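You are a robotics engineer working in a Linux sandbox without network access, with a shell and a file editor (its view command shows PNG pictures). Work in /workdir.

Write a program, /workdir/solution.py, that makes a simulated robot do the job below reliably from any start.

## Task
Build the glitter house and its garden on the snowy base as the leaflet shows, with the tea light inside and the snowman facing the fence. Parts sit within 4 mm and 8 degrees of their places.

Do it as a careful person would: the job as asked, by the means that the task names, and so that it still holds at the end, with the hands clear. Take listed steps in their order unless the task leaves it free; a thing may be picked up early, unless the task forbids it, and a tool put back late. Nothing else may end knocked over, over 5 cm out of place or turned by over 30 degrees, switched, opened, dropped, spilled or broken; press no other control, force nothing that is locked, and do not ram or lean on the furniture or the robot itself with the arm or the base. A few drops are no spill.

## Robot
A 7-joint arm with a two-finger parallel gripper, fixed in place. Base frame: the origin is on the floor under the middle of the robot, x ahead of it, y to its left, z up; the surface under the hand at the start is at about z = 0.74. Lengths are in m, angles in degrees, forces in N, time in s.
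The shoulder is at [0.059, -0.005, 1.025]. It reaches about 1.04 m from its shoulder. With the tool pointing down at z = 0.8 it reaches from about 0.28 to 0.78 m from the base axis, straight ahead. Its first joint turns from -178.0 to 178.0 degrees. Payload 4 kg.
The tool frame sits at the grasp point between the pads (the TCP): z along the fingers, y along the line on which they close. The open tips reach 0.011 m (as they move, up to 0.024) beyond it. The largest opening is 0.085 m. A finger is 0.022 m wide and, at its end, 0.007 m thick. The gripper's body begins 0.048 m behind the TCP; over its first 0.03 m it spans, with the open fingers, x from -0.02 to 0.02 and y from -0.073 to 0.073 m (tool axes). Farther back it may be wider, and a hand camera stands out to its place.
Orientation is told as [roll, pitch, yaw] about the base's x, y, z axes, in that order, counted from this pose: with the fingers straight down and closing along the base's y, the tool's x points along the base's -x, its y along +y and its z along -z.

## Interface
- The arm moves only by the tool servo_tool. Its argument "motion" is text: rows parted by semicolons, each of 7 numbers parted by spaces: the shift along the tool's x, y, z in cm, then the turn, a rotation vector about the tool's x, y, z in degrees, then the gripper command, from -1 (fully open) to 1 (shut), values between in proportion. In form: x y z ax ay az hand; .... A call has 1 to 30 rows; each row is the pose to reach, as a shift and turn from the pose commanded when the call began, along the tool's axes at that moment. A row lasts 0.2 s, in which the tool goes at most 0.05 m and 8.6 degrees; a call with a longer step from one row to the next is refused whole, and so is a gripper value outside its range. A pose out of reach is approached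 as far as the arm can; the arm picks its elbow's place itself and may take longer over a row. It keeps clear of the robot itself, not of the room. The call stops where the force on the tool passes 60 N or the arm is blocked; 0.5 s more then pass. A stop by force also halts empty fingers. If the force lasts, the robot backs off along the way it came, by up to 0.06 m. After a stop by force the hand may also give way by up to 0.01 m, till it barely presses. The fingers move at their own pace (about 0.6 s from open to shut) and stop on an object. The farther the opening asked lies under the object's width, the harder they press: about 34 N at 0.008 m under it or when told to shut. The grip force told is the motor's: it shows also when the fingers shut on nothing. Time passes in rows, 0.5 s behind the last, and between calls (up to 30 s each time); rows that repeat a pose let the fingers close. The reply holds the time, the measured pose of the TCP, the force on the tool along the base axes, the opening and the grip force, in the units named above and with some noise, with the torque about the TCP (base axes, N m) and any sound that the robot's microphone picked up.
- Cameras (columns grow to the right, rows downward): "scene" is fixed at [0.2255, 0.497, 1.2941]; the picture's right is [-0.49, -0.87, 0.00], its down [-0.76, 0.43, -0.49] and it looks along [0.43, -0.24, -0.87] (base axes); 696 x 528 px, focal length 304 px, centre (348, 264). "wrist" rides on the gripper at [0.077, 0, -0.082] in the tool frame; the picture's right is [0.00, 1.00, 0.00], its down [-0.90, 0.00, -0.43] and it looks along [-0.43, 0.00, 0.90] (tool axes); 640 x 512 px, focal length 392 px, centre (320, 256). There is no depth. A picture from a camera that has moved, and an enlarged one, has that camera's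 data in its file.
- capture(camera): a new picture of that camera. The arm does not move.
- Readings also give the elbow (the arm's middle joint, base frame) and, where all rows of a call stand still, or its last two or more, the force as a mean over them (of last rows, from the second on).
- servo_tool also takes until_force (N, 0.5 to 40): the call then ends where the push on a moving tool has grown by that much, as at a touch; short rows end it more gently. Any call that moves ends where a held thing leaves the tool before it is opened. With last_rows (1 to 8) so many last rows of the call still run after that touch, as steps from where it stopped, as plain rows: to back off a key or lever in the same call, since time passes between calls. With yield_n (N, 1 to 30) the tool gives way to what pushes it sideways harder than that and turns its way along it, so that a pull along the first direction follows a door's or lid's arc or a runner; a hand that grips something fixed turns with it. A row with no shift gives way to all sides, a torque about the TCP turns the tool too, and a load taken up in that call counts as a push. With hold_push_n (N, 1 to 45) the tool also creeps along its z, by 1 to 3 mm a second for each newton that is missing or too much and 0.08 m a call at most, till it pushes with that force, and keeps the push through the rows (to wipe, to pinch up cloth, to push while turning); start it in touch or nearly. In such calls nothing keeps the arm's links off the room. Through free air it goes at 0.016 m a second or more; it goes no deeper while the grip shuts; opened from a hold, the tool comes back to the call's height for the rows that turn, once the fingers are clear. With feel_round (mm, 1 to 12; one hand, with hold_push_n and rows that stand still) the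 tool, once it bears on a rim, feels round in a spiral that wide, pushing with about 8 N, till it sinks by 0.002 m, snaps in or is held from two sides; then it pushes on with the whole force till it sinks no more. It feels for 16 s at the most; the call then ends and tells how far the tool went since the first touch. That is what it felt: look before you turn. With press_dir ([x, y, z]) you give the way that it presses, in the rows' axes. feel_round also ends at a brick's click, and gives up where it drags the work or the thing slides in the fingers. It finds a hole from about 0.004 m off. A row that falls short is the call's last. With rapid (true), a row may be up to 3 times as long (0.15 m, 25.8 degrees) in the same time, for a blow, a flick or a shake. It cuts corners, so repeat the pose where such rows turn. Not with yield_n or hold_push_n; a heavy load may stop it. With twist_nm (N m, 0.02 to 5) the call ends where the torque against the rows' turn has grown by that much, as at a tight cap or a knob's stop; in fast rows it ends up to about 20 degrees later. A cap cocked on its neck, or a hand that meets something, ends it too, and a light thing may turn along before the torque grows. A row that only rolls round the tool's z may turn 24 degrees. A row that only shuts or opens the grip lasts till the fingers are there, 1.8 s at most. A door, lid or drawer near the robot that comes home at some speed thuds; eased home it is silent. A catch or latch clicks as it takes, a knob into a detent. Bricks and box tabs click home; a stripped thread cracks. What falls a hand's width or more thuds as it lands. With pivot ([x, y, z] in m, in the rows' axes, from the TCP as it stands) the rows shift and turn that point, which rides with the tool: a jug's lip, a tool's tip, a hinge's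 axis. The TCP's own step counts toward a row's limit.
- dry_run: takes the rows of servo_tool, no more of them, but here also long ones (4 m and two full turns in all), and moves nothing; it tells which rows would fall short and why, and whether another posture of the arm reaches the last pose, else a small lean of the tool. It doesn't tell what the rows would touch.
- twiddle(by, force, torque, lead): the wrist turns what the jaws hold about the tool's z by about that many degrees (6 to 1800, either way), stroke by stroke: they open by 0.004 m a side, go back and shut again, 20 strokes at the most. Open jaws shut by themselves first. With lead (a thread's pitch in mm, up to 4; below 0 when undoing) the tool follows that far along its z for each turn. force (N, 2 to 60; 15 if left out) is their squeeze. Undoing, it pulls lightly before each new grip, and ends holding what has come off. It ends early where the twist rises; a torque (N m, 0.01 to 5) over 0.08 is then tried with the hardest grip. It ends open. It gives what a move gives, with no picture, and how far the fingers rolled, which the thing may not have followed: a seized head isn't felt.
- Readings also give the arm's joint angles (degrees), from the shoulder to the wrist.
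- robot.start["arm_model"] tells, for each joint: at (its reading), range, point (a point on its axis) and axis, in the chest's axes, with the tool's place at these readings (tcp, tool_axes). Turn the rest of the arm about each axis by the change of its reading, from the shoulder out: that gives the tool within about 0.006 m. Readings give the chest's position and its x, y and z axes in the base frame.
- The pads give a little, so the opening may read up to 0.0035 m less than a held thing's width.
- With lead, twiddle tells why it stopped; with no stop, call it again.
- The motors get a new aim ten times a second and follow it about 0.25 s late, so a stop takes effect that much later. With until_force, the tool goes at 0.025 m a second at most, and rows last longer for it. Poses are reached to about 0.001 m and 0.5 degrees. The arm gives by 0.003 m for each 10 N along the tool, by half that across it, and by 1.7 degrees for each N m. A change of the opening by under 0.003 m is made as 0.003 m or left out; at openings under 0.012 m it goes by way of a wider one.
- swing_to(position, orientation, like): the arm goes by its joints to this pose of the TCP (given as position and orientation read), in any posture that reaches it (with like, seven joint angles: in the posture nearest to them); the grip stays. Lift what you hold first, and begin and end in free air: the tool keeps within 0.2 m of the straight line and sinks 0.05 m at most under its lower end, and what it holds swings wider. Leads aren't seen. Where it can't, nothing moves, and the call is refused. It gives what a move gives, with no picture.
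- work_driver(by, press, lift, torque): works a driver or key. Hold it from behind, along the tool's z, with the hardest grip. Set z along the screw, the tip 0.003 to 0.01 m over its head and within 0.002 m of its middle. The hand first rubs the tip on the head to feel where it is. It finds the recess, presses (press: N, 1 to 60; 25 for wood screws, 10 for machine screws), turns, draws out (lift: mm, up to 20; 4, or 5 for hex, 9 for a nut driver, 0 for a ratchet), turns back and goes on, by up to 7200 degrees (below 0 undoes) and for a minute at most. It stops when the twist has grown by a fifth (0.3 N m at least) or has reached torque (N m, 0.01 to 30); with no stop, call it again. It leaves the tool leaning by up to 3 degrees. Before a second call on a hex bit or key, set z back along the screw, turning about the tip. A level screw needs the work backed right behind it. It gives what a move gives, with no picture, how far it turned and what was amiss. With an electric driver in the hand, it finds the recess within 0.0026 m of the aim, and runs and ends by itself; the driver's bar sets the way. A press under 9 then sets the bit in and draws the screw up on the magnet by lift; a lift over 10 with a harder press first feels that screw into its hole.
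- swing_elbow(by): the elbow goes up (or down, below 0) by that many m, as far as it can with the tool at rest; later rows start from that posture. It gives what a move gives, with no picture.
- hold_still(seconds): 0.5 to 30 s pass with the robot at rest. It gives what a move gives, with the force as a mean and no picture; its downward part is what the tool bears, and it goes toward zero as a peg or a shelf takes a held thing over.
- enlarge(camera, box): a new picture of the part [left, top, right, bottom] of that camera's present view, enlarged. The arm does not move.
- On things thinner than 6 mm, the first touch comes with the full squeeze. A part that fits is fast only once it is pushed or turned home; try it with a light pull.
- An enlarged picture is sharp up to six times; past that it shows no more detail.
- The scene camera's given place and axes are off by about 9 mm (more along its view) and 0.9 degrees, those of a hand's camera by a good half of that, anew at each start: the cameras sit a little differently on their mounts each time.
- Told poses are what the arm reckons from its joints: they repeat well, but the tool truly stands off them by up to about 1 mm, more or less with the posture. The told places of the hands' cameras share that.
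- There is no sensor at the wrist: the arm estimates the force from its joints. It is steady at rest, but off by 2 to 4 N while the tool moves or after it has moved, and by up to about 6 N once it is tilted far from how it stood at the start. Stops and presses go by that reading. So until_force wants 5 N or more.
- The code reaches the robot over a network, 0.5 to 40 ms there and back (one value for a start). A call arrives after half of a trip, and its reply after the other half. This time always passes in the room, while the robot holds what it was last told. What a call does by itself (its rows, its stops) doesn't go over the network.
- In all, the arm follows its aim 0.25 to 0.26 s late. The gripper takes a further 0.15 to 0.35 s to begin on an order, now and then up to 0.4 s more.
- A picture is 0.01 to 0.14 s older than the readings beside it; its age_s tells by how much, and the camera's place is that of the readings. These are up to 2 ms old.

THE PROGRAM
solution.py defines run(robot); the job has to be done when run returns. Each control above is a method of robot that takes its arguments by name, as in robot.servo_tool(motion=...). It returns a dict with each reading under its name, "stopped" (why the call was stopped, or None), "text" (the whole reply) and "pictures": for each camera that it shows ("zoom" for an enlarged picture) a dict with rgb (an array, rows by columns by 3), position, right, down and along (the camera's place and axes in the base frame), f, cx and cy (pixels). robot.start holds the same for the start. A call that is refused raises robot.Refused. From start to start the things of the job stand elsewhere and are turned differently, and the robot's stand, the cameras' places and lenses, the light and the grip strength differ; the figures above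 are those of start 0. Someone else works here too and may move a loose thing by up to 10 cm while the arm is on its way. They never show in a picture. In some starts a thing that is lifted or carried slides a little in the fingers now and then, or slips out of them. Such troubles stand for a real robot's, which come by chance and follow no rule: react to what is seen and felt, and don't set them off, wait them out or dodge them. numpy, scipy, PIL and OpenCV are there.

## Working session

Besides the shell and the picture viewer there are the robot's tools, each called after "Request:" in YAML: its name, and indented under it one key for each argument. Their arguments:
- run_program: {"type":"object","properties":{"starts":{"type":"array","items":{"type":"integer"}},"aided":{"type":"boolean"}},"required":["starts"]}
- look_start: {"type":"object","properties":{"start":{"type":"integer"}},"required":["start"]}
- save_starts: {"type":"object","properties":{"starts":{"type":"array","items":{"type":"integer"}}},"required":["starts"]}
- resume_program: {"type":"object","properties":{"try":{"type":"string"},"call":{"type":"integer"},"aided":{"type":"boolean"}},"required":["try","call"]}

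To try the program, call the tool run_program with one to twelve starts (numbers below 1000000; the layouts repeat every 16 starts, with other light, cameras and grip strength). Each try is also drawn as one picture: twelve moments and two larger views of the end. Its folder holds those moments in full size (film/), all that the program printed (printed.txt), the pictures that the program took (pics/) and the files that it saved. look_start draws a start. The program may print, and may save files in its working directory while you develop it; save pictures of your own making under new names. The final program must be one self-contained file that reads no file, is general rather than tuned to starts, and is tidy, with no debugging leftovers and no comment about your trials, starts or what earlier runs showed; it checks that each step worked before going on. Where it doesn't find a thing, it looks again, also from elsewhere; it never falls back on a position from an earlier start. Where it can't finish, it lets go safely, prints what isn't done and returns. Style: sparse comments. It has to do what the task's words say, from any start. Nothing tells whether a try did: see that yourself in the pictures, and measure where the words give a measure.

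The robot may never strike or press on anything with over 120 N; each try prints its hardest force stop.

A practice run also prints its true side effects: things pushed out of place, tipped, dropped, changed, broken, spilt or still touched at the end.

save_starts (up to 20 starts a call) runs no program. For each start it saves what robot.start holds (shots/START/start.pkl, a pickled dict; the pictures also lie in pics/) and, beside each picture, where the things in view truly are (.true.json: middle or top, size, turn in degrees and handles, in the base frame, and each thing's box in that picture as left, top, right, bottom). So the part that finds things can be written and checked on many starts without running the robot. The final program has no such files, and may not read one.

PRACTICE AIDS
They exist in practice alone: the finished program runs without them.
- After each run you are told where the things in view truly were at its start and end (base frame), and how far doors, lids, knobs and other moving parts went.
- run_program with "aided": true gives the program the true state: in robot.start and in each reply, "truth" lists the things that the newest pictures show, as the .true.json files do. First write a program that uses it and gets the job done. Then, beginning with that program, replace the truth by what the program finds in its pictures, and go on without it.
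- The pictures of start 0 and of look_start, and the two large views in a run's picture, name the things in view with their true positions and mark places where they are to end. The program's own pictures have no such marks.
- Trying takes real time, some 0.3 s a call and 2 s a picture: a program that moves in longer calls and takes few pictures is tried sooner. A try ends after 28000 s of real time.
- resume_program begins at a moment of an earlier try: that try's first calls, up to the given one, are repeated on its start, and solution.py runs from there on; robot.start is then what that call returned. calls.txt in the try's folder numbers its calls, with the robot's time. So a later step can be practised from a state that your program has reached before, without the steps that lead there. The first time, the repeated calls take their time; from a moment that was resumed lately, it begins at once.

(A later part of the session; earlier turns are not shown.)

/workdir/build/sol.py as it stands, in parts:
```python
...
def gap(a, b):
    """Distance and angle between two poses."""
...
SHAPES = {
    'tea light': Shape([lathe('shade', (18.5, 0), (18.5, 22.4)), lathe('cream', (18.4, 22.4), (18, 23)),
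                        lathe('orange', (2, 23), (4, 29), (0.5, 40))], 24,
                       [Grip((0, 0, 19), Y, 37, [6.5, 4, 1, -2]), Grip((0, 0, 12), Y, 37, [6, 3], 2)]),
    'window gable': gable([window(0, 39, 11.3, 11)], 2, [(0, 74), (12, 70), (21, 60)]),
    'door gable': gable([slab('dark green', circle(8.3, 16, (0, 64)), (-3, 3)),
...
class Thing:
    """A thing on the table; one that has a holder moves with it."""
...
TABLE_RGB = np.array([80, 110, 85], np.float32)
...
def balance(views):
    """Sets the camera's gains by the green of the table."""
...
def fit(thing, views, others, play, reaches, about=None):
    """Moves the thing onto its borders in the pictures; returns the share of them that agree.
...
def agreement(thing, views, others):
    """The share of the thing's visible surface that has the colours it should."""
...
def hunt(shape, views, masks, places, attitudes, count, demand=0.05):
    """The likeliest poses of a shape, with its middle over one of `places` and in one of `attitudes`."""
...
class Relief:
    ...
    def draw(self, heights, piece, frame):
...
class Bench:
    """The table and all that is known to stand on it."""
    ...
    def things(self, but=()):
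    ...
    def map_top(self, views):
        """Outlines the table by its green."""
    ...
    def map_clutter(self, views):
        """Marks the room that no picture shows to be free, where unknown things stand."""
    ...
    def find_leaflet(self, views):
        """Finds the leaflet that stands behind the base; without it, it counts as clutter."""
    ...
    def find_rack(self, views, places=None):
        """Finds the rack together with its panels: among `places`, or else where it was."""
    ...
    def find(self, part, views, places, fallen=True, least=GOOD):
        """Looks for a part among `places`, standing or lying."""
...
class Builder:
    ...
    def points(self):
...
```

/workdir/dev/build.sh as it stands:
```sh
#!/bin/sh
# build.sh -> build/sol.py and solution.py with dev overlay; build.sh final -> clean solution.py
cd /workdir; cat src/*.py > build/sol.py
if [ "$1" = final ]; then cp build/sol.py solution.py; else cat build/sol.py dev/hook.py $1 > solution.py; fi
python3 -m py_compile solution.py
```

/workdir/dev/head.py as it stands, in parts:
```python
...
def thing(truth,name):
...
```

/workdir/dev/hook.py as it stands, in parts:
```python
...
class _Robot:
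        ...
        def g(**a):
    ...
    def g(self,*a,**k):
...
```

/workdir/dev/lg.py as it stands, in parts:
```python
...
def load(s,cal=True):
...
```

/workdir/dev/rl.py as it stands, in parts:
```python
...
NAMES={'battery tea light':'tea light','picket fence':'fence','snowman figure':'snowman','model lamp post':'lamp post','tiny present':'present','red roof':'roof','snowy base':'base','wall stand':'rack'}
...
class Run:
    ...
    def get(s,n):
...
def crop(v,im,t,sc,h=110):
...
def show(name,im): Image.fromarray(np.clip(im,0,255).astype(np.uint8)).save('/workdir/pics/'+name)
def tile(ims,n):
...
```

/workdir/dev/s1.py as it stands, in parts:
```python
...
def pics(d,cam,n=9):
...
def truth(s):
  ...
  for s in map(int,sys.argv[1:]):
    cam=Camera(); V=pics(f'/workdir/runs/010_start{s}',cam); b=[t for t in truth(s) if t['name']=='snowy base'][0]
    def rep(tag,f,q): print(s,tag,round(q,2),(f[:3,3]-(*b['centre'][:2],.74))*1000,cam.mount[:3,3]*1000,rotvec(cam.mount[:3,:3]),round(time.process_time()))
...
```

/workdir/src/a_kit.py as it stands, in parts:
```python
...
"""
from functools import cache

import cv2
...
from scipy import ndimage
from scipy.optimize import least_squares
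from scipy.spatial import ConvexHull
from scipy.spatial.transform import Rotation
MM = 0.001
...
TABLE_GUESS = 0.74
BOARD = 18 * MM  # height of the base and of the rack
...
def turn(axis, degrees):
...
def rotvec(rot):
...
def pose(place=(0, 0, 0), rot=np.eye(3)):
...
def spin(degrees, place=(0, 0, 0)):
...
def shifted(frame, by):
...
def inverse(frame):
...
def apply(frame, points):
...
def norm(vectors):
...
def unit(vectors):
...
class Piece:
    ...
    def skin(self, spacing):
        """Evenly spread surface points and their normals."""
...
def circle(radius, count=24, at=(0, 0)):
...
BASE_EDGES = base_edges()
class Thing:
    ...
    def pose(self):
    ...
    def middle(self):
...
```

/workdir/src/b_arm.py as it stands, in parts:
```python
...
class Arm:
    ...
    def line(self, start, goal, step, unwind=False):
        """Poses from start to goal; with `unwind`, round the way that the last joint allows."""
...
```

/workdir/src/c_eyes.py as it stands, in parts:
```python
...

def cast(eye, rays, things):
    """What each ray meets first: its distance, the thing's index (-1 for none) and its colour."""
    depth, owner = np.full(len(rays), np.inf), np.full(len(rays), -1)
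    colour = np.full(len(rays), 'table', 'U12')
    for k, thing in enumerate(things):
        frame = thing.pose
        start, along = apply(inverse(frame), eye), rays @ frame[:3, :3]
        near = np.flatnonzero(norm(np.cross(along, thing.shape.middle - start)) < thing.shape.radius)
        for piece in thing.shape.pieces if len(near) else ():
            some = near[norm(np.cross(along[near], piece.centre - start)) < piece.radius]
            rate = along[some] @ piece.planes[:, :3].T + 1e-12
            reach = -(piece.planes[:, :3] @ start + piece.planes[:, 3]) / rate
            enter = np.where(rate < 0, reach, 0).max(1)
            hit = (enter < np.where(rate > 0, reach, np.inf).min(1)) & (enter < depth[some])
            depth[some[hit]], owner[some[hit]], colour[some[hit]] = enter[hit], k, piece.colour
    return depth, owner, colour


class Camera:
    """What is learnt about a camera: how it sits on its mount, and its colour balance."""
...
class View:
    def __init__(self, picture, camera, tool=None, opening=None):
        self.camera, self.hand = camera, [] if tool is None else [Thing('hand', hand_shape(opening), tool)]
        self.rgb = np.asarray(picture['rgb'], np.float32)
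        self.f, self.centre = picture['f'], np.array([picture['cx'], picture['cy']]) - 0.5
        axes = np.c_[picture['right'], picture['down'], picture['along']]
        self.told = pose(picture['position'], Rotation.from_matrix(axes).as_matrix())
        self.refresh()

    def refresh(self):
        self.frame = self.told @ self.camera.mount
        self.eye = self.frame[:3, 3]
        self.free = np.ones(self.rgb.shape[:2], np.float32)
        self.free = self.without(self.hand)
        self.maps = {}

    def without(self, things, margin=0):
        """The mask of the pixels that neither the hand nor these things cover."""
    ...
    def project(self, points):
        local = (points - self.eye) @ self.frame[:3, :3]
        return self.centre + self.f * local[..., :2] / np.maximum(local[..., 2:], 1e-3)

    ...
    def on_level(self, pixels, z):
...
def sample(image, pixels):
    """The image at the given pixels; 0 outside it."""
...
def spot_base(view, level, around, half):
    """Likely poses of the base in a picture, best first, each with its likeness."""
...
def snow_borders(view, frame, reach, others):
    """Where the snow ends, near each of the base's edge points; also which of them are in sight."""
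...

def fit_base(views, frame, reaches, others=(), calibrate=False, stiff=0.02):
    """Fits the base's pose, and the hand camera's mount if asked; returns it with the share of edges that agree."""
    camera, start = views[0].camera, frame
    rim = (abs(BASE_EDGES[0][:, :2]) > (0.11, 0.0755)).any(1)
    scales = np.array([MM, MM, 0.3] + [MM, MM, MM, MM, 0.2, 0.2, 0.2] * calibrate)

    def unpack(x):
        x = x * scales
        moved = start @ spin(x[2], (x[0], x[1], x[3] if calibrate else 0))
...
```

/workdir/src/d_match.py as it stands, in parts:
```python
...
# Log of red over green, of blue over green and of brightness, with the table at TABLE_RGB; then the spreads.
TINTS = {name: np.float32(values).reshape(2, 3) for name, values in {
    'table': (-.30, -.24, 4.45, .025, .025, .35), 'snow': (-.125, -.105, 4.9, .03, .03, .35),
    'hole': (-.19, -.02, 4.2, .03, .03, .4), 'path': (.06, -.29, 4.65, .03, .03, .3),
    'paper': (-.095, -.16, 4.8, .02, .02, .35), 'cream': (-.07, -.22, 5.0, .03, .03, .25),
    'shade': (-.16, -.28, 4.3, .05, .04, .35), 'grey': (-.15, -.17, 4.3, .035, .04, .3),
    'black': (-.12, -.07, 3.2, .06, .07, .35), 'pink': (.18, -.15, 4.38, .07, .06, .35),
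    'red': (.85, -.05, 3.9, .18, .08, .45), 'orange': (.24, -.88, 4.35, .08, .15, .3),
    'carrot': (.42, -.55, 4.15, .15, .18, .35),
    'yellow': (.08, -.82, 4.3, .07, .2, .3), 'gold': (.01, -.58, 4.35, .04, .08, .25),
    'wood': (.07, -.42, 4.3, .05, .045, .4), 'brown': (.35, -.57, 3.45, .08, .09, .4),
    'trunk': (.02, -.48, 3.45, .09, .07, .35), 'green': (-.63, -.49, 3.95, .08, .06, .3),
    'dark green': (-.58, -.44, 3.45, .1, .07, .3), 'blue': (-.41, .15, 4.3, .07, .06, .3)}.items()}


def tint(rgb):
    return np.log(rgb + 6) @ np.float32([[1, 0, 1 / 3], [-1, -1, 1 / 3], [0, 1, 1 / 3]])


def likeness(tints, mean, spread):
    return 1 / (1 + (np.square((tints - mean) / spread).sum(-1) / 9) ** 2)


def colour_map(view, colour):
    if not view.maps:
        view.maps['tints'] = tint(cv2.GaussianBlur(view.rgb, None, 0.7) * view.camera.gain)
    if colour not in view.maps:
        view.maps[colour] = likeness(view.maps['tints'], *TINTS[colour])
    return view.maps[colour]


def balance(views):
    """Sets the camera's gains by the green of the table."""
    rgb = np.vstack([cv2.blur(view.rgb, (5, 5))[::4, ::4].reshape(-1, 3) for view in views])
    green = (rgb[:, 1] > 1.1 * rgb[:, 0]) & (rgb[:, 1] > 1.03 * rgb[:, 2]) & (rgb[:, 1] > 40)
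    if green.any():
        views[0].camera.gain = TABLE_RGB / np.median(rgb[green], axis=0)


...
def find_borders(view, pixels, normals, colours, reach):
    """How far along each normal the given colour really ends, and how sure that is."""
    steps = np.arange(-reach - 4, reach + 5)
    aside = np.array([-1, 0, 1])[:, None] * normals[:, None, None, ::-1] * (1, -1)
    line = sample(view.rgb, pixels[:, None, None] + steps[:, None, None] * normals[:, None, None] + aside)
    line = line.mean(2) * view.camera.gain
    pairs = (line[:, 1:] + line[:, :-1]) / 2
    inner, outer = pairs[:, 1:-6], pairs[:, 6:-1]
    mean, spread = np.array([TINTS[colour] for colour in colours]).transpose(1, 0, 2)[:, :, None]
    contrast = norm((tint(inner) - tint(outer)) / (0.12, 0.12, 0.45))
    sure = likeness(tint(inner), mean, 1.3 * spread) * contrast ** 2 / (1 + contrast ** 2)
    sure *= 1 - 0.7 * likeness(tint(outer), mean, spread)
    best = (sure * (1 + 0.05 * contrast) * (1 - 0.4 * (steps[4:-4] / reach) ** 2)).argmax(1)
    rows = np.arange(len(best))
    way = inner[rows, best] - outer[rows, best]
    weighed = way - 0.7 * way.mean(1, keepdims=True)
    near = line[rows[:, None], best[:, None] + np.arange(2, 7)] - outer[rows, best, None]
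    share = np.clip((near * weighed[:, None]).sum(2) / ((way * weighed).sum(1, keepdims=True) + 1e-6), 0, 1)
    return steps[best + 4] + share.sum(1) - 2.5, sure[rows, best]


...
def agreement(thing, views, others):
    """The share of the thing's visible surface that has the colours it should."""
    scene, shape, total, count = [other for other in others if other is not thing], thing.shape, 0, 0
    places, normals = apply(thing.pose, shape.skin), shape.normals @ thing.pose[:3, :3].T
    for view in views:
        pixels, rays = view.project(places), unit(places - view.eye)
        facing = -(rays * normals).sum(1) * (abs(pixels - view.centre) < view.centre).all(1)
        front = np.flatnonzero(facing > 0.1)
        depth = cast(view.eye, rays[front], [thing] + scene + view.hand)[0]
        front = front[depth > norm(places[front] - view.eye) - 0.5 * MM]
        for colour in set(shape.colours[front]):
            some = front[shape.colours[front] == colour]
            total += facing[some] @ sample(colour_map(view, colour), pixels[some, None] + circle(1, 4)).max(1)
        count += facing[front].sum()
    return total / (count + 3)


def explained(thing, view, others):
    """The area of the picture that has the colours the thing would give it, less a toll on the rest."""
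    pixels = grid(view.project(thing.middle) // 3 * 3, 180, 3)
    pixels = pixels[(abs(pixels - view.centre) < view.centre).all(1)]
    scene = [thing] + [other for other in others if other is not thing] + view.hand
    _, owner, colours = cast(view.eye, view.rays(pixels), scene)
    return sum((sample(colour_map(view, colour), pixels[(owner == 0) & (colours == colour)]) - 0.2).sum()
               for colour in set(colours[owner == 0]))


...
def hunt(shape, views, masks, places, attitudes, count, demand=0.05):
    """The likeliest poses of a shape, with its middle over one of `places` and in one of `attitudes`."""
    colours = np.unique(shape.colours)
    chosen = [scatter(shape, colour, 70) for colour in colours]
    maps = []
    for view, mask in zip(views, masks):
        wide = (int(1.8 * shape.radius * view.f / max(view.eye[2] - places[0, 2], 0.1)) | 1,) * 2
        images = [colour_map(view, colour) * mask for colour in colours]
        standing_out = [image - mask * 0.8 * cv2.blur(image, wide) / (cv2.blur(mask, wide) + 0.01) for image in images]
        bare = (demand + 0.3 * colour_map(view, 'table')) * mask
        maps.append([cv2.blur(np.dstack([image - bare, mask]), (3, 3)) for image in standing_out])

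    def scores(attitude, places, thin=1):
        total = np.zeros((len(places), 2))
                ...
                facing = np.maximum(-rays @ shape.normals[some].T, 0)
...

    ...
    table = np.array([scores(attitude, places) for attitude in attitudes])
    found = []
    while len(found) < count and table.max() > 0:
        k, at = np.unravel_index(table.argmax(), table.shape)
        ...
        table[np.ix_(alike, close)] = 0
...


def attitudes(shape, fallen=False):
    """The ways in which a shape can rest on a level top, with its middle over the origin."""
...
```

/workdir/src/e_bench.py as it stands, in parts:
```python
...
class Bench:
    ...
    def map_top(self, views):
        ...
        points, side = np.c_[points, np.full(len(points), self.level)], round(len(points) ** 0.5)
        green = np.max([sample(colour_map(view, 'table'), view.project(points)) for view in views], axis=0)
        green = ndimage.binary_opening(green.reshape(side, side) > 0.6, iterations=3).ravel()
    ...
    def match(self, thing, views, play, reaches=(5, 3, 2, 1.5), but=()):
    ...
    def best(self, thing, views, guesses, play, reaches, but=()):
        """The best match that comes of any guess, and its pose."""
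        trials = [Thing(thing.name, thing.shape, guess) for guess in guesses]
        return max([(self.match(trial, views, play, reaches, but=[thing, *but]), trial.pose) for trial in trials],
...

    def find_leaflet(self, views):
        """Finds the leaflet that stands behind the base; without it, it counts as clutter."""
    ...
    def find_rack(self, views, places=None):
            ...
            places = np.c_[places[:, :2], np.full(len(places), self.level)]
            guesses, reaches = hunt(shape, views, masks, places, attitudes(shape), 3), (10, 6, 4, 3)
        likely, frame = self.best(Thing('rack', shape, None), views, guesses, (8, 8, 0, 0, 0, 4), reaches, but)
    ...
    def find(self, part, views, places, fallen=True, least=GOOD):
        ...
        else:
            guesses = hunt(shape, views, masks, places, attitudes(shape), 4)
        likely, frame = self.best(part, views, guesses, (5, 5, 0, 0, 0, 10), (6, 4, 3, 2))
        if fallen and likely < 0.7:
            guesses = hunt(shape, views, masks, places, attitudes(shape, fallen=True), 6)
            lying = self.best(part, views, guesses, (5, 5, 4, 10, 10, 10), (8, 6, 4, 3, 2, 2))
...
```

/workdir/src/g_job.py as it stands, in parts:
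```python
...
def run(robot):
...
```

View /workdir/pics/a.png

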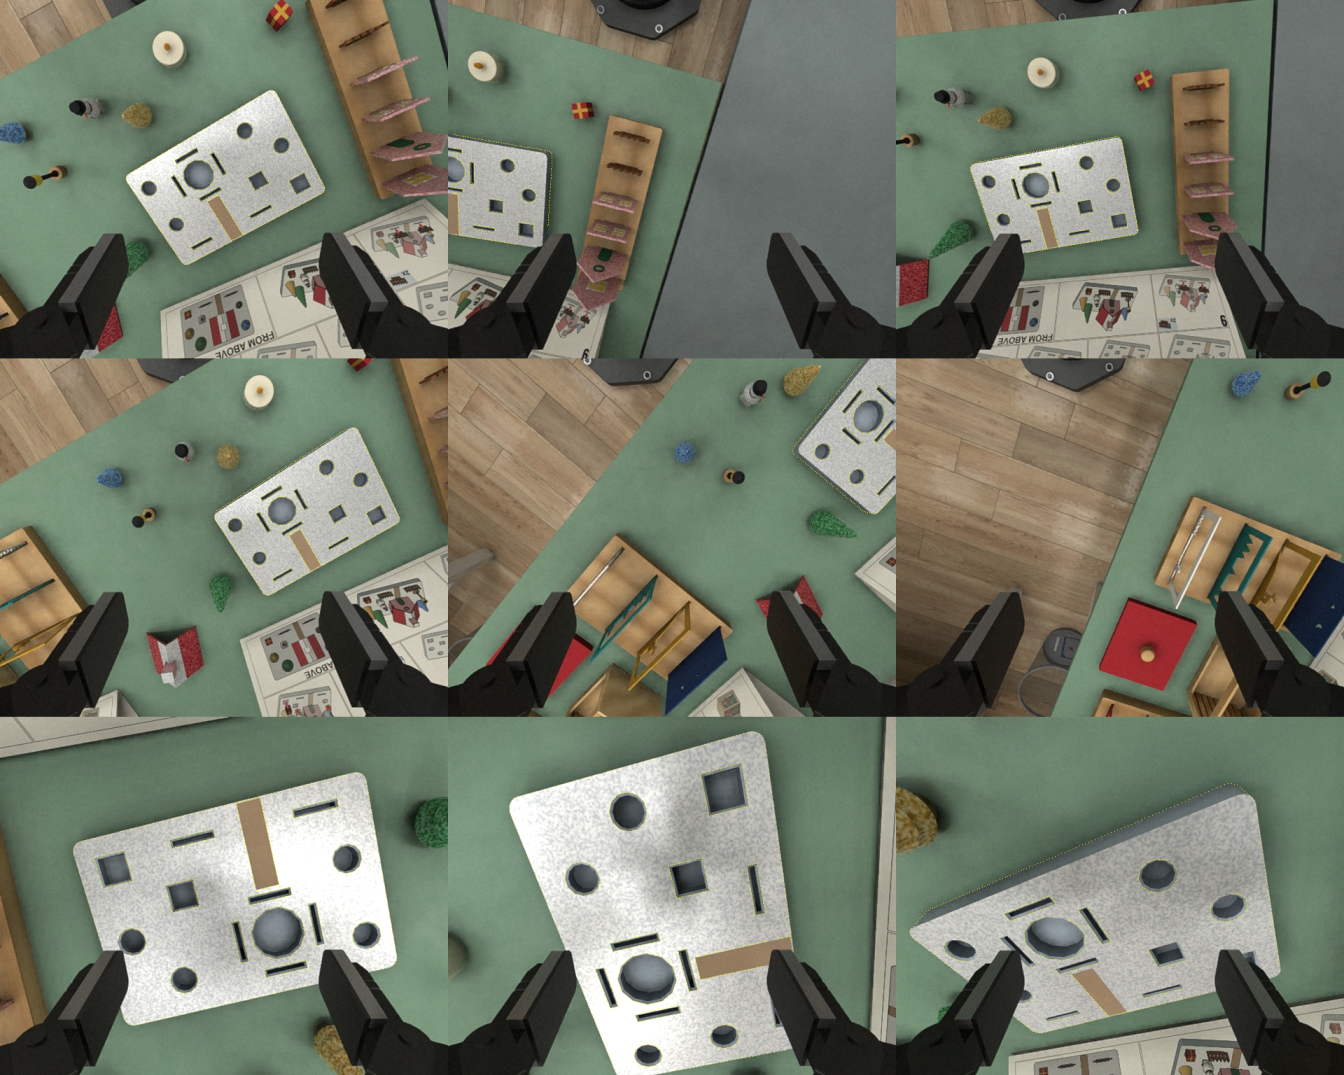

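```bash
cd /workdir && python3 - <<'E'
s=open('src/c_eyes.py').read()
i=s.index('def fit_base(')
s=s[:i]+'''def fit_base(views, frame, reaches, others=(), calibrate=False):
    """Fits the base's pose, and the hand camera's mount if asked; returns it with the share of edges that agree."""
    camera, start = views[0].camera, frame
    rim = (abs(BASE_EDGES[0][:, :2]) > (0.11, 0.0755)).any(1)
    play = np.array([10 * MM, 10 * MM, 3] + [2 * MM, 4 * MM, 4 * MM, 4 * MM, 0.5, 0.5, 0.5] * calibrate)
    x = np.zeros(len(play))
    if calibrate:
        start = shifted(frame, (TABLE_GUESS - frame[2, 3]) * Z)
        x[3:] = np.r_[frame[2, 3] - TABLE_GUESS, camera.mount[:3, 3], rotvec(camera.mount[:3, :3])] / play[3:]

    def unpack(x):
        x = x * play
        moved = start @ spin(x[2], (x[0], x[1], x[3] if calibrate else 0))
        return moved, pose(x[4:7], turn(x[7:], 1)) if calibrate else camera.mount

    def misses(x):
        moved, mount = unpack(x)
        out = []
        for view, (pixels, found, _) in zip(views, borders):
            view.place(mount)
            places = apply(inverse(moved), view.on_level(pixels[found], moved[2, 3] + BOARD))
            out.append(((places - BASE_EDGES[0][found]) * BASE_EDGES[1][found]).sum(1) / MM)
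        return np.concatenate(out)

    for reach in reaches:
        borders = [snow_borders(view, frame, reach * MM, others) for view in views]
        for _, found, _ in borders:
            found &= rim | (reach <= 5)
        for widen in (4, 2, 1, 1, 1):
            miss = misses(x)
            slopes = np.transpose([100 * (misses(x + 0.01 * e) - miss) for e in np.eye(len(x))])
            weights = 1 / (1 + (miss / (widen * reach / 10)) ** 2)
            x -= np.linalg.solve(slopes.T * weights @ slopes + np.eye(len(x)), slopes.T * weights @ miss + x)
        frame, camera.mount = unpack(x)
        miss = misses(x)
    pixel = np.mean([norm(view.eye - frame[:3, 3]) / view.f / MM for view in views])
    return frame, (abs(miss) < 0.3 + 0.7 * pixel).sum() / max(sum(in_sight.sum() for _, _, in_sight in borders), 25)
'''
s=s.replace('''    def refresh(self):
        self.frame = self.told @ self.camera.mount
        self.eye = self.frame[:3, 3]
''','''    def place(self, mount):
        self.frame = self.told @ mount
        self.eye = self.frame[:3, 3]

    def refresh(self):
        self.place(self.camera.mount)
''')
open('src/c_eyes.py','w').write(s)
import re
for f in ('src/g_job.py','dev/s1.py'):
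    s=open(f).read(); s=re.sub(r', ?stiff=0?\.\d','',s); open(f,'w').write(s)
s=open('src/a_kit.py').read(); s=s.replace('from scipy.optimize import least_squares\n',''); open('src/a_kit.py','w').write(s)
E
dev/build.sh; cd dev; python3 s1.py 2 3 5 9 15 17 24 30
cat > s2.py <<'E'
from s1 import *
import cProfile,pstats
def go(s):
    cam=Camera(); V=pics(f'/workdir/runs/010_start{s}',cam); b=[t for t in truth(s) if t['name']=='snowy base'][0]
    f,l=spot_base(V[0],.74,b['centre'],.2)[0]
    f,q=fit_base(V[:1],f,(9,7,5,4,3),calibrate=True); balance(V[:6]); f,q=fit_base(V,f,(9,7,5,4,3,2),calibrate=True)
    for v in V: v.refresh()
    t=[time.process_time()]
    def lap(): t.append(time.process_time()); return round(t[-1]-t[-2],1)
    bench=Bench(f); bench.map_top(V[:6]); bench.find_leaflet(V[:6]); o=[lap()]; bench.map_clutter(V[:6]); o.append(lap())
    bench.find_rack(V,bench.places(step=.01)); o.append(lap()); places=bench.places()
    for part in sorted(bench.lost,key=lambda p:(-p.shape.radius,p.name)):
        if not part.shape.panel: bench.find(part,V,places,fallen=False,least=.28); o.append(lap())
    T=truth(s); e=[]
    for p in bench.parts:
        c=[u for u in T if NAMES.get(u['name'],u['name'])==p.name]
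        e.append('LOST' if p in bench.lost else round(min(norm(p.middle[:2]-u['centre'][:2]) for u in c)*1000) if c else '?')
    print(s,o,len(places),e,bench.leaflet is not None,'MB',resource.getrusage(0).ru_maxrss//1024)
if len(sys.argv)==2:
    cProfile.run('go(int(sys.argv[1]))','/tmp/prof'); pstats.Stats('/tmp/prof').sort_stats('tottime').print_stats(12)
else:
    for s in sys.argv[1:]: go(int(s))
E
python3 s2.py 2 | cut -c1-170
```

```text
2 first 0.93 [ 2.4  0.6 -0.6] [ 0.3  0.7 -2.2] [ 0.1 -0.3 -0.1] 1
2 sweep 0.95 [ 0.6 -0.7 -0.9] [ 0.1 -1.5 -2.3] [ 0.1 -0.3  0.3] 2
2 all 0.95 [0.1 0.3 0.6] [ 1.2 -0.4 -3.9] [ 0.2 -0.3  0.2] 2
3 first 0.94 [-1.4  1.9  1.5] [-0.5 -0.9  5.9] [0.4 0.5 0.1] 3
3 sweep 0.95 [ 0.6 -2.2  1.1] [-4.9 -0.1  6.5] [0.4 0.5 0.5] 3
3 all 0.94 [ 0.1 -1.2  0.3] [-4.1 -0.2  7. ] [0.4 0.6 0.4] 4
5 first 0.95 [-2.4 -3.2  1.8] [-0.5 -1.1  7.2] [0.3 0.3 0.1] 4
5 sweep 0.92 [ 0.6 -0.1  1.9] [0.2 2.8 8. ] [ 0.3  0.5 -0.2] 5
5 all 0.93 [-0.5  0.8  0.2] [1.4 2.1 9.5] [ 0.3  0.5 -0.3] 5
9 first 0.95 [ 3.5  8.2 -0.3] [ 0.3  0.1 -1.3] [-0.2 -0.5 -0. ] 6
9 sweep 0.95 [-1.5 -0.4 -0.8] [-8.8 -3.9 -1.6] [-0.2 -0.5 -0.5] 6
9 all 0.94 [-1.1  0.4  1.1] [-8.5 -3.5 -3.6] [-0.3 -0.4 -0.6] 7
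15 first 0.94 [-3.5  0.8  1.1] [ 0.1 -1.6  4.4] [ 0.2 -0.5 -0.2] 7
15 sweep 0.92 [-1.4  0.8  3. ] [-1.8  0.6  3.1] [ 0.2 -0.2 -0.6] 8
15 all 0.94 [-0.7 -0.6  0.4] [-2.9  0.4  5.4] [ 0.3 -0.2 -0.5] 9
17 first 0.98 [-6.4  3.1  2.6] [ 0.2 -2.1 10. ] [-0.2 -0.3 -0.1] 9
17 sweep 0.98 [0.9 0.3 2. ] [-4.1  3.5 11.9] [-0.2 -0.4  0.3] 9
17 all 0.98 [0.2 1.3 0.4] [-3.1  2.8 13.5] [-0.2 -0.3  0.2] 10
24 first 0.94 [-1.2 -5.6 -0.9] [-0.2  0.6 -3.7] [-0.1  0.   0. ] 11
24 sweep 0.98 [ 1.3 -0.7 -0.7] [ 2.8  4.7 -2.6] [-0.1  0.  -0.1] 11
24 all 0.96 [ 0.8 -0.4  1.1] [ 2.4  5.2 -4.5] [-0.1  0.2 -0.1] 11
30 first 0.82 [-0.2  4.1 -1.2] [-0.2  1.  -4.6] [-0.   0.3  0.1] 12
30 sweep 0.83 [-0.4 -0.5 -1.2] [-5.3 -0.5 -5.1] [0.  0.4 0.2] 12
30 all 0.82 [0.9 0.1 0.5] [-5.8  1.  -6.8] [-0.   0.5  0.2] 13
2 [4.9, 0.2, 12.9, 6.3, 1.9, 2.0, 2.3, 11.7, 1.8, 2.1, 2.4] 32332 [1, 1, 1, 1, 0, 0, 1, 0, 1, 0, 1, 1, 1, 0] True MB 600
Wed Dec 30 18:14:26 2026    /tmp/prof

         14670331 function calls (14625221 primitive calls) in 39.724 seconds

   Ordered by: internal time
   List reduced from 737 to 12 due to restriction <12>

   ncalls  tottime  percall  cumtime  percall filename:lineno(function)
    31048    9.192    0.000    9.192    0.000 /workdir/build/sol.py:606(project)
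     9437    6.750    0.001    6.750    0.001 {remap}
      306    5.130    0.017   24.309    0.079 /workdir/build/sol.py:899(scores)
     8352    2.718    0.000    2.718    0.000 {built-in method numpy._core._multiarray_umath.c_einsum}
   325458    2.259    0.000    2.259    0.000 {method 'reduce' of 'numpy.ufunc' objects}
     4617    1.960    0.000    8.689    0.002 /workdir/build/sol.py:551(cast)
     1314    0.786    0.001    1.608    0.001 /workdir/build/sol.py:741(likeness)
      753    0.544    0.001    0.544    0.001 {blur}
```

```bash
cd /workdir && python3 - <<'E'
def sub(f,a,b,cnt=1):
    s=open(f).read(); assert a in s,(f,a); open(f,'w').write(s.replace(a,b,cnt))
sub('src/c_eyes.py','''def cast(eye, rays, things):''','''def passing(rays, centre, radius):
    """Which rays from the origin pass through a sphere."""
    return (rays @ centre) ** 2 > centre @ centre - radius ** 2


def cast(eye, rays, things):''')
sub('src/c_eyes.py','''np.flatnonzero(norm(np.cross(along, thing.shape.middle - start)) < thing.shape.radius)''','''np.flatnonzero(passing(along, thing.shape.middle - start, thing.shape.radius))''')
sub('src/c_eyes.py','''            some = near[norm(np.cross(along[near], piece.centre - start)) < piece.radius]
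''','''            some = near[passing(along[near], piece.centre - start, piece.radius)]
            if not len(some):
                continue
''')
sub('src/c_eyes.py','''        self.maps = {}

''','''
''')
sub('src/c_eyes.py','''        self.refresh()

    def place''','''        self.refresh()

    @cached_property
    def tints(self):
        return tint(cv2.GaussianBlur(self.rgb, None, 0.7) * self.camera.gain)

    def place''')
sub('src/a_kit.py','from functools import cache\n','from functools import cache, cached_property\n')
sub('src/d_match.py','''    if not view.maps:
        view.maps['tints'] = tint(cv2.GaussianBlur(view.rgb, None, 0.7) * view.camera.gain)
    if colour not in view.maps:
        view.maps[colour] = likeness(view.maps['tints'], *TINTS[colour])
    return view.maps[colour]
''','''    return likeness(view.tints, *TINTS[colour])


def colour_at(view, colour, pixels):
    return likeness(sample(view.tints, pixels), *TINTS[colour])
''')
sub('src/d_match.py','''    return 1 / (1 + (np.square((tints - mean) / spread).sum(-1) / 9) ** 2)''','''    return 1 / (1 + (np.square((tints - mean) / spread) @ np.full(3, 1 / 9, np.float32)) ** 2)''')
sub('src/d_match.py','sample(colour_map(view, colour), pixels[some, None] + circle(1, 4)).max(1)','colour_at(view, colour, pixels[some, None] + circle(1, 4)).max(1)')
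sub('src/d_match.py','sample(colour_map(view, colour), pixels[(owner == 0) & (colours == colour)])','colour_at(view, colour, pixels[(owner == 0) & (colours == colour)])')
sub('src/e_bench.py',"sample(colour_map(view, 'table'), view.project(points))","colour_at(view, 'table', view.project(points))")
s=open('src/d_match.py').read()
i=s.index('    maps = []\n'); j=s.index('    found = []\n')
s=s[:i]+'''    maps, nearby = [], np.zeros((len(places), 2))
    for view, mask in zip(views, masks):
        size = shape.radius * view.f / max(view.eye[2] - places[0, 2], 0.1) / 2
        wide, narrow = (int(1.8 * size) | 1,) * 2, (int(size) | 1,) * 2
        tints, mask = view.tints[::2, ::2], np.ascontiguousarray(mask[::2, ::2])
        images = [likeness(tints, *TINTS[colour]) * mask for colour in colours]
        standing_out = [image - mask * 0.8 * cv2.blur(image, wide) / (cv2.blur(mask, wide) + 0.01) for image in images]
        bare = (demand + 0.3 * likeness(tints, *TINTS['table'])) * mask
        maps.append([cv2.blur(np.dstack([image - bare, mask]), (2, 2)) for image in standing_out])
        nearby += sample(cv2.blur(np.dstack([np.max(images, axis=0), mask]), narrow),
                         view.project(places + shape.middle[2] * Z) / 2)

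    def scores(attitude, places, thin=1):
        total = np.zeros((len(places), 2))
        for view, images in zip(views, maps):
            middles = places + apply(attitude, shape.middle)
            near = np.flatnonzero((abs(view.project(middles) - view.centre) < view.centre + 3e3 * shape.radius).all(1))
            rays = unit(middles[near] - view.eye) @ attitude[:3, :3]
            for some, image in zip(chosen, images):
                some = some[:len(some) // thin + 1]
                facing = np.maximum(-rays @ shape.normals[some].T, 0)
                pixels = view.project(places[near, None] + apply(attitude, shape.skin[some])) / 2 + 0.5
                total[near] += thin * (facing[:, None] @ sample(image, pixels))[:, 0]
        return total[:, 0] / (total[:, 1] + 12 + (shape.radius / 0.03) ** 3)

    places = places[np.argsort(-nearby[:, 0] / (nearby[:, 1] + 0.3))[:max(len(places) // 3, 1500)]]
    rough = np.max([scores(attitude, places, 3) for attitude in attitudes[::3]], axis=0)
    places = places[np.argsort(-rough)[:400]]
    table = np.array([scores(attitude, places) for attitude in attitudes])
'''+s[j:]
open('src/d_match.py','w').write(s)
sub('src/c_eyes.py','''        local = (points - self.eye) @ self.frame[:3, :3]
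        return self.centre + self.f * local[..., :2] / np.maximum(local[..., 2:], 1e-3)''','''        x, y, z = self.frame[:3, :3].T @ (points - self.eye).reshape(-1, 3).T
        scale = self.f / np.maximum(z, 1e-3)
        return np.c_[x * scale + self.centre[0], y * scale + self.centre[1]].reshape(*points.shape[:-1], 2)''')
E
dev/build.sh; cd dev; python3 s2.py 2 | cut -c1-150 | head -16;  python3 s2.py 3 5 9 15 17 24 30
```

```text
2 [1.5, 0.2, 4.4, 2.2, 0.7, 0.8, 0.8, 2.9, 0.7, 0.8, 0.8] 32307 [1, 1, 1, 1, 0, 0, 1, 0, 1, 0, 1, 1, 1, 0] True MB 248
Wed Dec 30 18:15:08 2026    /tmp/prof

         4516688 function calls (4471592 primitive calls) in 14.682 seconds

   Ordered by: internal time
   List reduced from 738 to 12 due to restriction <12>

   ncalls  tottime  percall  cumtime  percall filename:lineno(function)
      306    2.399    0.008    6.341    0.021 /workdir/build/sol.py:914(scores)
     9471    2.296    0.000    2.296    0.000 {remap}
    30946    1.415    0.000    2.061    0.000 /workdir/build/sol.py:616(project)
     4617    1.125    0.000    2.621    0.001 /workdir/build/sol.py:556(cast)
   117729    0.782    0.000    0.782    0.000 {method 'reduce' of 'numpy.ufunc' objects}
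     1758    0.584    0.000    0.591    0.000 /workdir/build/sol.py:752(likeness)
3 [1.5, 0.2, 4.3, 1.9, 0.6, 0.6, 0.7, 2.9, 0.7, 0.7, 0.7] 32548 [1, 1, 1, 1, 2, 1, 1, 1, 1, 'LOST', 1, 1, 1, 1] True MB 248
5 [1.4, 0.2, 4.3, 1.9, 0.6, 0.6, 0.7, 3.0, 0.6, 0.8, 0.7] 30585 [1, 1, 2, 1, 1, 1, 1, 1, 1, 1, 1, 1, 1, 1] True MB 248
9 [1.5, 0.2, 4.0, 1.9, 0.6, 0.6, 0.8, 2.5, 0.7, 0.6, 0.7] 30717 [0, 1, 1, 1, 1, 1, 0, 1, 0, 1, 1, 0, 1, 1] True MB 254
15 [1.3, 0.1, 3.7, 1.6, 0.6, 0.6, 0.7, 2.6, 0.6, 0.7, 0.7] 28984 [1, 1, 1, 1, 1, 1, 0, 0, 1, 1, 2, 1, 1, 0] True MB 254
17 [1.6, 0.2, 4.2, 2.2, 0.7, 0.6, 0.7, 2.8, 0.6, 0.7, 0.7] 34924 [1, 1, 1, 1, 1, 1, 1, 0, 1, 'LOST', 0, 1, 1, 1] True MB 254
24 [1.2, 0.1, 4.3, 1.8, 0.7, 0.6, 0.7, 2.9, 0.7, 0.7, 0.7] 35372 [1, 0, 1, 1, 0, 1, 1, 1, 1, 1, 2, 1, 1, 1] True MB 254
30 [1.6, 0.2, 4.5, 2.0, 0.7, 0.6, 0.8, 2.9, 0.7, 0.7, 0.7] 35356 ['LOST', 2, 2, 2, 1, 1, 2, 1, 2, 1, 2, 1, 1, 1] True MB 254
```

```bash
cd /workdir/dev && cat > s3.py <<'E'
from s1 import *
ims=[]
for s,name in ((3,'present'),(17,'present'),(30,'tea light')):
    cam=Camera(); V=pics(f'/workdir/runs/010_start{s}',cam); b=[t for t in truth(s) if t['name']=='snowy base'][0]
    f,l=spot_base(V[0],.74,b['centre'],.2)[0]
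    f,q=fit_base(V[:1],f,(9,7,5,4,3),calibrate=True); balance(V[:6]); f,q=fit_base(V,f,(9,7,5,4,3,2),calibrate=True)
    for v in V: v.refresh()
    bench=Bench(f); bench.map_top(V[:6]); bench.find_leaflet(V[:6]); bench.find_rack(V,bench.places(step=.01))
    u=[u for u in truth(s) if NAMES.get(u['name'],u['name'])==name][0]; sh=SHAPES[name]
    t=Thing(name,sh,spin(u['yaw'],(*u['centre'][:2],.74))); others=bench.things()
    print(s,u['centre'],'gain',cam.gain*10,'true: share',round(fit(t,V,others,(5,5,0,0,0,5),(6,4,3,2)),2),'agree',round(agreement(t,V,others),2))
    masks=[v.without(bench.things([bench.base,bench.rack]),1) for v in V]
    print([round(norm(g[:2,3]-u['centre'][:2])*1000) for g in hunt(sh,V,masks,bench.places(),attitudes(sh),4)], norm(bench.places()[:,:2]-u['centre'][:2]).min())
    ims+=[crop(v,draw(v,others+[t],2,[t]),t,2,36) if (abs(v.project(t.middle)-v.centre)<v.centre).all() else np.zeros((144,144,3)) for v in V]
show('a.png',tile(ims,9))
E
python3 s3.py
```

```text
3 [0.857, 0.269, 0.754] gain [ 9.3 10.5  9.7] true: share 0.63 agree 0.51
[234, 218, 228, 224] 0.001161457527236859
17 [0.568, 0.097, 0.754] gain [ 9.5 10.3  9.3] true: share 0.8 agree 0.76
[167, 159, 141, 148] 0.0007658205801627373
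30 [0.479, 0.082, 0.76] gain [4.7 5.3 4.7] true: share 0.88 agree 0.51
[481, 440, 461, 413] 0.002084046021610336
```

View /workdir/pics/a.png

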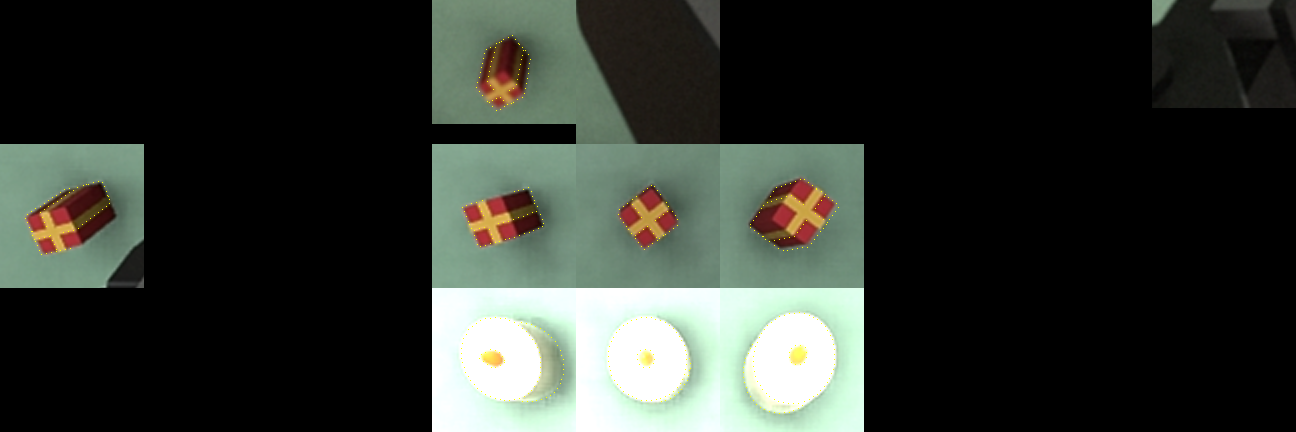

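Request:
save_starts:
  starts: [30,101,102,103,104,105,106,107,108,109,110,111,112,113,114,115,116,117,118,119]

```text
shots/30: start.pkl, pics/000_scene.true.json, pics/000_wrist.true.json
shots/101: start.pkl, pics/000_scene.true.json, pics/000_wrist.true.json
shots/102: start.pkl, pics/000_scene.true.json, pics/000_wrist.true.json
shots/103: start.pkl, pics/000_scene.true.json, pics/000_wrist.true.json
shots/104: start.pkl, pics/000_scene.true.json, pics/000_wrist.true.json
shots/105: start.pkl, pics/000_scene.true.json, pics/000_wrist.true.json
shots/106: start.pkl, pics/000_scene.true.json, pics/000_wrist.true.json
shots/107: start.pkl, pics/000_scene.true.json, pics/000_wrist.true.json
shots/108: start.pkl, pics/000_scene.true.json, pics/000_wrist.true.json
shots/109: start.pkl, pics/000_scene.true.json, pics/000_wrist.true.json
shots/110: start.pkl, pics/000_scene.true.json, pics/000_wrist.true.json
shots/111: start.pkl, pics/000_scene.true.json, pics/000_wrist.true.json
shots/112: start.pkl, pics/000_scene.true.json, pics/000_wrist.true.json
shots/113: start.pkl, pics/000_scene.true.json, pics/000_wrist.true.json
shots/114: start.pkl, pics/000_scene.true.json, pics/000_wrist.true.json
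shots/115: start.pkl, pics/000_scene.true.json, pics/000_wrist.true.json
shots/116: start.pkl, pics/000_scene.true.json, pics/000_wrist.true.json
shots/117: start.pkl, pics/000_scene.true.json, pics/000_wrist.true.json
shots/118: start.pkl, pics/000_scene.true.json, pics/000_wrist.true.json
shots/119: start.pkl, pics/000_scene.true.json, pics/000_wrist.true.json
```

```bash
cd /workdir/dev && cat > s4.py <<'E'
from rl import *
import glob
rows=[]
for d in sorted(glob.glob('/workdir/shots/*/start.pkl'),key=lambda f:int(f.split('/')[-2])):
    P=pickle.load(open(d,'rb'))['pictures']; o=[]
    for k in ('wrist','scene'):
        c=Camera(); v=View(P[k],c); balance([v]); o.append(TABLE_RGB/c.gain)
    rows.append((o[0][1],int(d.split('/')[-2]),o,P['wrist']['rgb']))
rows.sort(key=lambda r:r[0])
print(' | '.join(f'{r[1]}: {r[2][0].round().astype(int).tolist()} {r[2][1][1]:.0f}' for r in rows))
ims=[cv2.resize(r[3],(320,256),interpolation=cv2.INTER_AREA) for r in rows[:4]+rows[-4:]]
ims+=[cv2.resize(np.array(Image.open(f'/workdir/runs/010_start30/pics/{n}_wrist.png').convert('RGB')),(320,256),interpolation=cv2.INTER_AREA) for n in ('002','007','012','018')]
show('a.png',tile(ims,4))
E
python3 s4.py
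```

```text
4: [74, 95, 83] 98 | 8: [76, 97, 84] 100 | 119: [77, 97, 85] 102 | 114: [78, 97, 83] 102 | 10: [80, 99, 81] 101 | 7: [77, 100, 88] 105 | 6: [81, 100, 86] 109 | 105: [86, 101, 84] 104 | 1: [86, 102, 85] 102 | 2: [84, 104, 86] 99 | 117: [82, 104, 89] 105 | 9: [83, 105, 90] 107 | 109: [85, 106, 92] 99 | 111: [86, 107, 90] 105 | 113: [88, 107, 90] 112 | 13: [84, 107, 95] 113 | 103: [84, 108, 93] 113 | 0: [85, 108, 96] 98 | 101: [90, 110, 93] 104 | 115: [90, 111, 96] 102 | 107: [90, 111, 94] 114 | 118: [91, 112, 91] 107 | 112: [89, 112, 98] 110 | 104: [86, 112, 99] 74 | 14: [92, 112, 94] 82 | 108: [91, 114, 98] 120 | 5: [90, 115, 101] 120 | 15: [93, 116, 101] 109 | 3: [95, 116, 97] 97 | 12: [98, 118, 96] 109 | 11: [93, 119, 101] 115 | 116: [95, 120, 103] 113 | 106: [96, 122, 104] 94 | 102: [96, 122, 107] 104 | 110: [110, 138, 117] 107 | 30: [164, 202, 175] 107
```

View /workdir/pics/a.png

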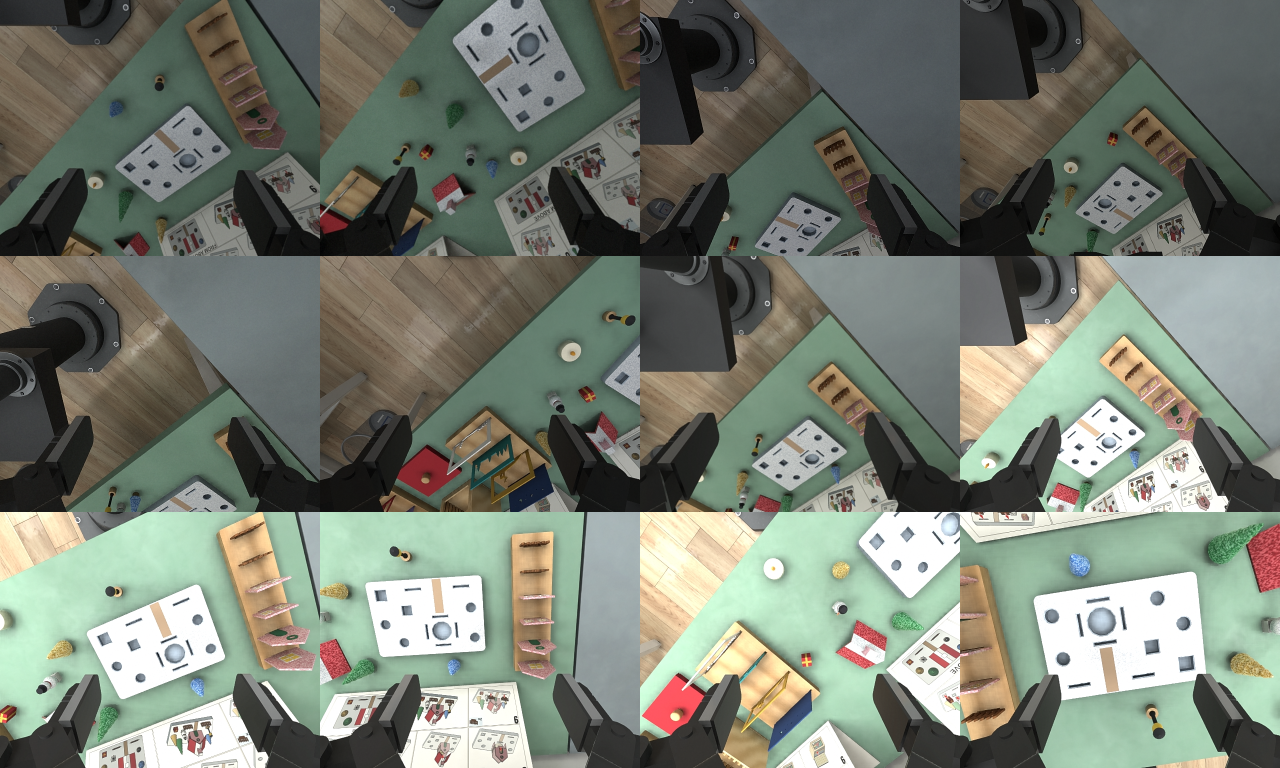

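```bash
cd /workdir && python3 - <<'E'
def sub(f,a,b,cnt=1):
    s=open(f).read(); assert a in s,(f,a); open(f,'w').write(s.replace(a,b,cnt))
f='src/d_match.py'
s=open(f).read()
i=s.index('TINTS = {'); j=s.index('def balance(')
s=s[:i]+'''TINTS = {
    'table': (-.30, -.24, 4.45, .025, .025, .35), 'snow': (-.125, -.105, 4.9, .03, .03, .35),
    'hole': (-.19, -.02, 4.2, .03, .03, .4), 'path': (.06, -.29, 4.65, .03, .03, .3),
    'paper': (-.095, -.16, 4.8, .02, .02, .35), 'cream': (-.07, -.22, 5.0, .03, .03, .25),
    'shade': (-.16, -.28, 4.3, .05, .04, .35), 'grey': (-.15, -.17, 4.3, .035, .04, .3),
    'black': (-.12, -.07, 3.2, .06, .07, .35), 'pink': (.18, -.15, 4.38, .07, .06, .35),
    'red': (.85, -.05, 3.9, .18, .08, .45), 'orange': (.24, -.88, 4.35, .08, .15, .3),
    'carrot': (.42, -.55, 4.15, .15, .18, .35), 'yellow': (.08, -.82, 4.3, .07, .2, .3),
    'gold': (.01, -.58, 4.35, .04, .08, .25), 'wood': (.07, -.42, 4.3, .05, .045, .4),
    'brown': (.35, -.57, 3.45, .08, .09, .4), 'trunk': (.02, -.48, 3.45, .09, .07, .35),
    'green': (-.63, -.49, 3.95, .08, .06, .3), 'dark green': (-.58, -.44, 3.45, .1, .07, .3),
    'blue': (-.41, .15, 4.3, .07, .06, .3)}
PALE = ('snow', 'paper', 'cream', 'shade', 'grey')


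def tint(rgb, gain):
    """The three logs as in TINTS, and how far the pixel is blown out."""
    logs = np.log(rgb * gain + 6) @ np.float32([[1, 0, 1 / 3], [-1, -1, 1 / 3], [0, 1, 1 / 3]])
    blown = np.clip((rgb[..., 1] - 245) / 8, 0, 1) * np.clip((rgb[..., 0] + rgb[..., 2] - 450) / 30, 0, 1)
    return np.concatenate([logs, blown[..., None]], -1)


def likeness(tints, colour, slack=1.0):
    """How well tints match a colour, or each row of them its own colour."""
    names = np.reshape(colour, (-1, 1) if np.ndim(colour) else ())
    values = np.float32([TINTS[name] for name in names.flat]).reshape(*names.shape, 6)
    off = np.square((tints[..., :3] - values[..., :3]) / values[..., 3:]) @ np.full(3, 1 / 9 / slack ** 2, np.float32)
    return np.maximum(1 / (1 + off ** 2), tints[..., 3] * np.isin(names, PALE))


def colour_at(view, colour, pixels):
    return likeness(sample(view.tints, pixels), colour)


'''+s[j:]
i=s.index('    line = line.mean(2) * view.camera.gain'); j=s.index('    best = (sure *')
s=s[:i]+'''    line = line.mean(2)
    pairs = (line[:, 1:] + line[:, :-1]) / 2
    inner, outer = pairs[:, 1:-6], pairs[:, 6:-1]
    within, beyond = tint(inner, view.camera.gain), tint(outer, view.camera.gain)
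    contrast = norm((within - beyond)[..., :3] / (0.12, 0.12, 0.45))
    sure = likeness(within, colours, 1.3) * (1 - 0.7 * likeness(beyond, colours)) * contrast ** 2 / (1 + contrast ** 2)
'''+s[j:]
s=s.replace("likeness(tints, *TINTS[colour])","likeness(tints, colour)").replace("likeness(tints, *TINTS['table'])","likeness(tints, 'table')")
i=s.index('    places = places[np.argsort(-rough)[:400]]'); j=s.index('def attitudes(')
s=s[:i]+'''    found = []
    while len(found) < 2 * count and rough.max() > -np.inf:
        distance = norm(places - places[rough.argmax()])
        rough[distance < np.clip(0.6 * shape.radius, 0.015, 0.03)] = -np.inf
        close = places[np.argsort(distance)[:45]]
        table = np.array([scores(attitude, close) for attitude in attitudes])
        for _ in range(1 + (len(attitudes) > 24)):
            k, at = np.unravel_index(table.argmax(), table.shape)
            found.append((table[k, at], shifted(attitudes[k], close[at])))
            table[[gap(attitudes[k], attitude)[1] < 40 for attitude in attitudes]] = -np.inf
    return [frame for score, frame in sorted(found, key=lambda pair: -pair[0])[:count] if score > 0]


'''+s[j:]
open(f,'w').write(s)
sub('src/c_eyes.py','tint(cv2.GaussianBlur(self.rgb, None, 0.7) * self.camera.gain)','tint(cv2.GaussianBlur(self.rgb, None, 0.7), self.camera.gain)')
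sub('src/e_bench.py',"colour_map(view, 'table')","likeness(view.tints, 'table')")
s=open('src/e_bench.py').read()
i=s.index('        trials = [Thing(thing.name, thing.shape, guess) for guess in guesses]'); j=s.index('    def find_leaflet')
s=s[:i]+'''        best, frame = 0, None
        for guess in guesses:
            trial = Thing(thing.name, thing.shape, guess)
            likely = self.match(trial, views, play, reaches, but=[thing, *but])
            if likely > best:
                best, frame = likely, trial.pose
            if best > 0.75:
                break
        return best, frame

'''+s[j:]
s=s.replace('attitudes(shape), 4)','attitudes(shape), 6)').replace('attitudes(shape, fallen=True), 6)','attitudes(shape, fallen=True), 8)').replace('attitudes(shape), 3), (10','attitudes(shape), 4), (10')
open('src/e_bench.py','w').write(s)
E
grep -n colour_map src/*.py; dev/build.sh; cd dev; python3 s2.py 2 3 5 9 15 17 24 30
```

```text
2 [1.4, 0.3, 3.5, 1.8, 0.5, 0.5, 0.9, 3.8, 0.5, 0.5, 0.7] 32307 [1, 1, 1, 1, 0, 0, 1, 0, 1, 0, 1, 1, 1, 0] True MB 260
3 [1.5, 0.2, 3.7, 1.9, 0.5, 0.5, 1.0, 4.2, 0.5, 0.5, 1.0] 32548 [1, 1, 1, 1, 2, 1, 1, 1, 1, 'LOST', 2, 1, 1, 1] True MB 262
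5 [1.4, 0.2, 3.5, 2.0, 0.5, 0.5, 0.9, 4.2, 0.4, 0.6, 1.0] 30585 [1, 1, 2, 1, 1, 1, 1, 1, 1, 1, 1, 1, 1, 1] True MB 262
9 [1.5, 0.3, 3.6, 2.0, 0.4, 0.5, 1.1, 4.4, 0.4, 0.5, 1.0] 30717 [0, 1, 1, 1, 1, 1, 0, 1, 0, 1, 1, 0, 1, 1] True MB 263
15 [1.4, 0.2, 3.4, 1.8, 0.5, 0.5, 0.5, 3.7, 0.4, 0.5, 1.0] 28984 [1, 1, 1, 1, 1, 1, 0, 0, 1, 1, 2, 1, 1, 0] True MB 263
17 [1.4, 0.2, 3.8, 2.2, 0.6, 0.5, 1.1, 4.0, 0.5, 0.6, 1.1] 34924 [1, 1, 1, 1, 1, 1, 1, 0, 1, 1, 1, 1, 1, 1] True MB 263
24 [1.5, 0.2, 3.9, 2.0, 0.5, 0.4, 0.9, 3.7, 0.5, 0.6, 1.0] 35372 [1, 0, 1, 1, 0, 1, 1, 1, 1, 1, 2, 1, 1, 1] True MB 263
30 [1.6, 0.2, 3.8, 2.2, 0.5, 0.5, 0.7, 4.3, 0.5, 0.7, 1.1] 35356 [1, 2, 2, 2, 1, 1, 2, 1, 2, 1, 1, 1, 1, 1] True MB 265
```

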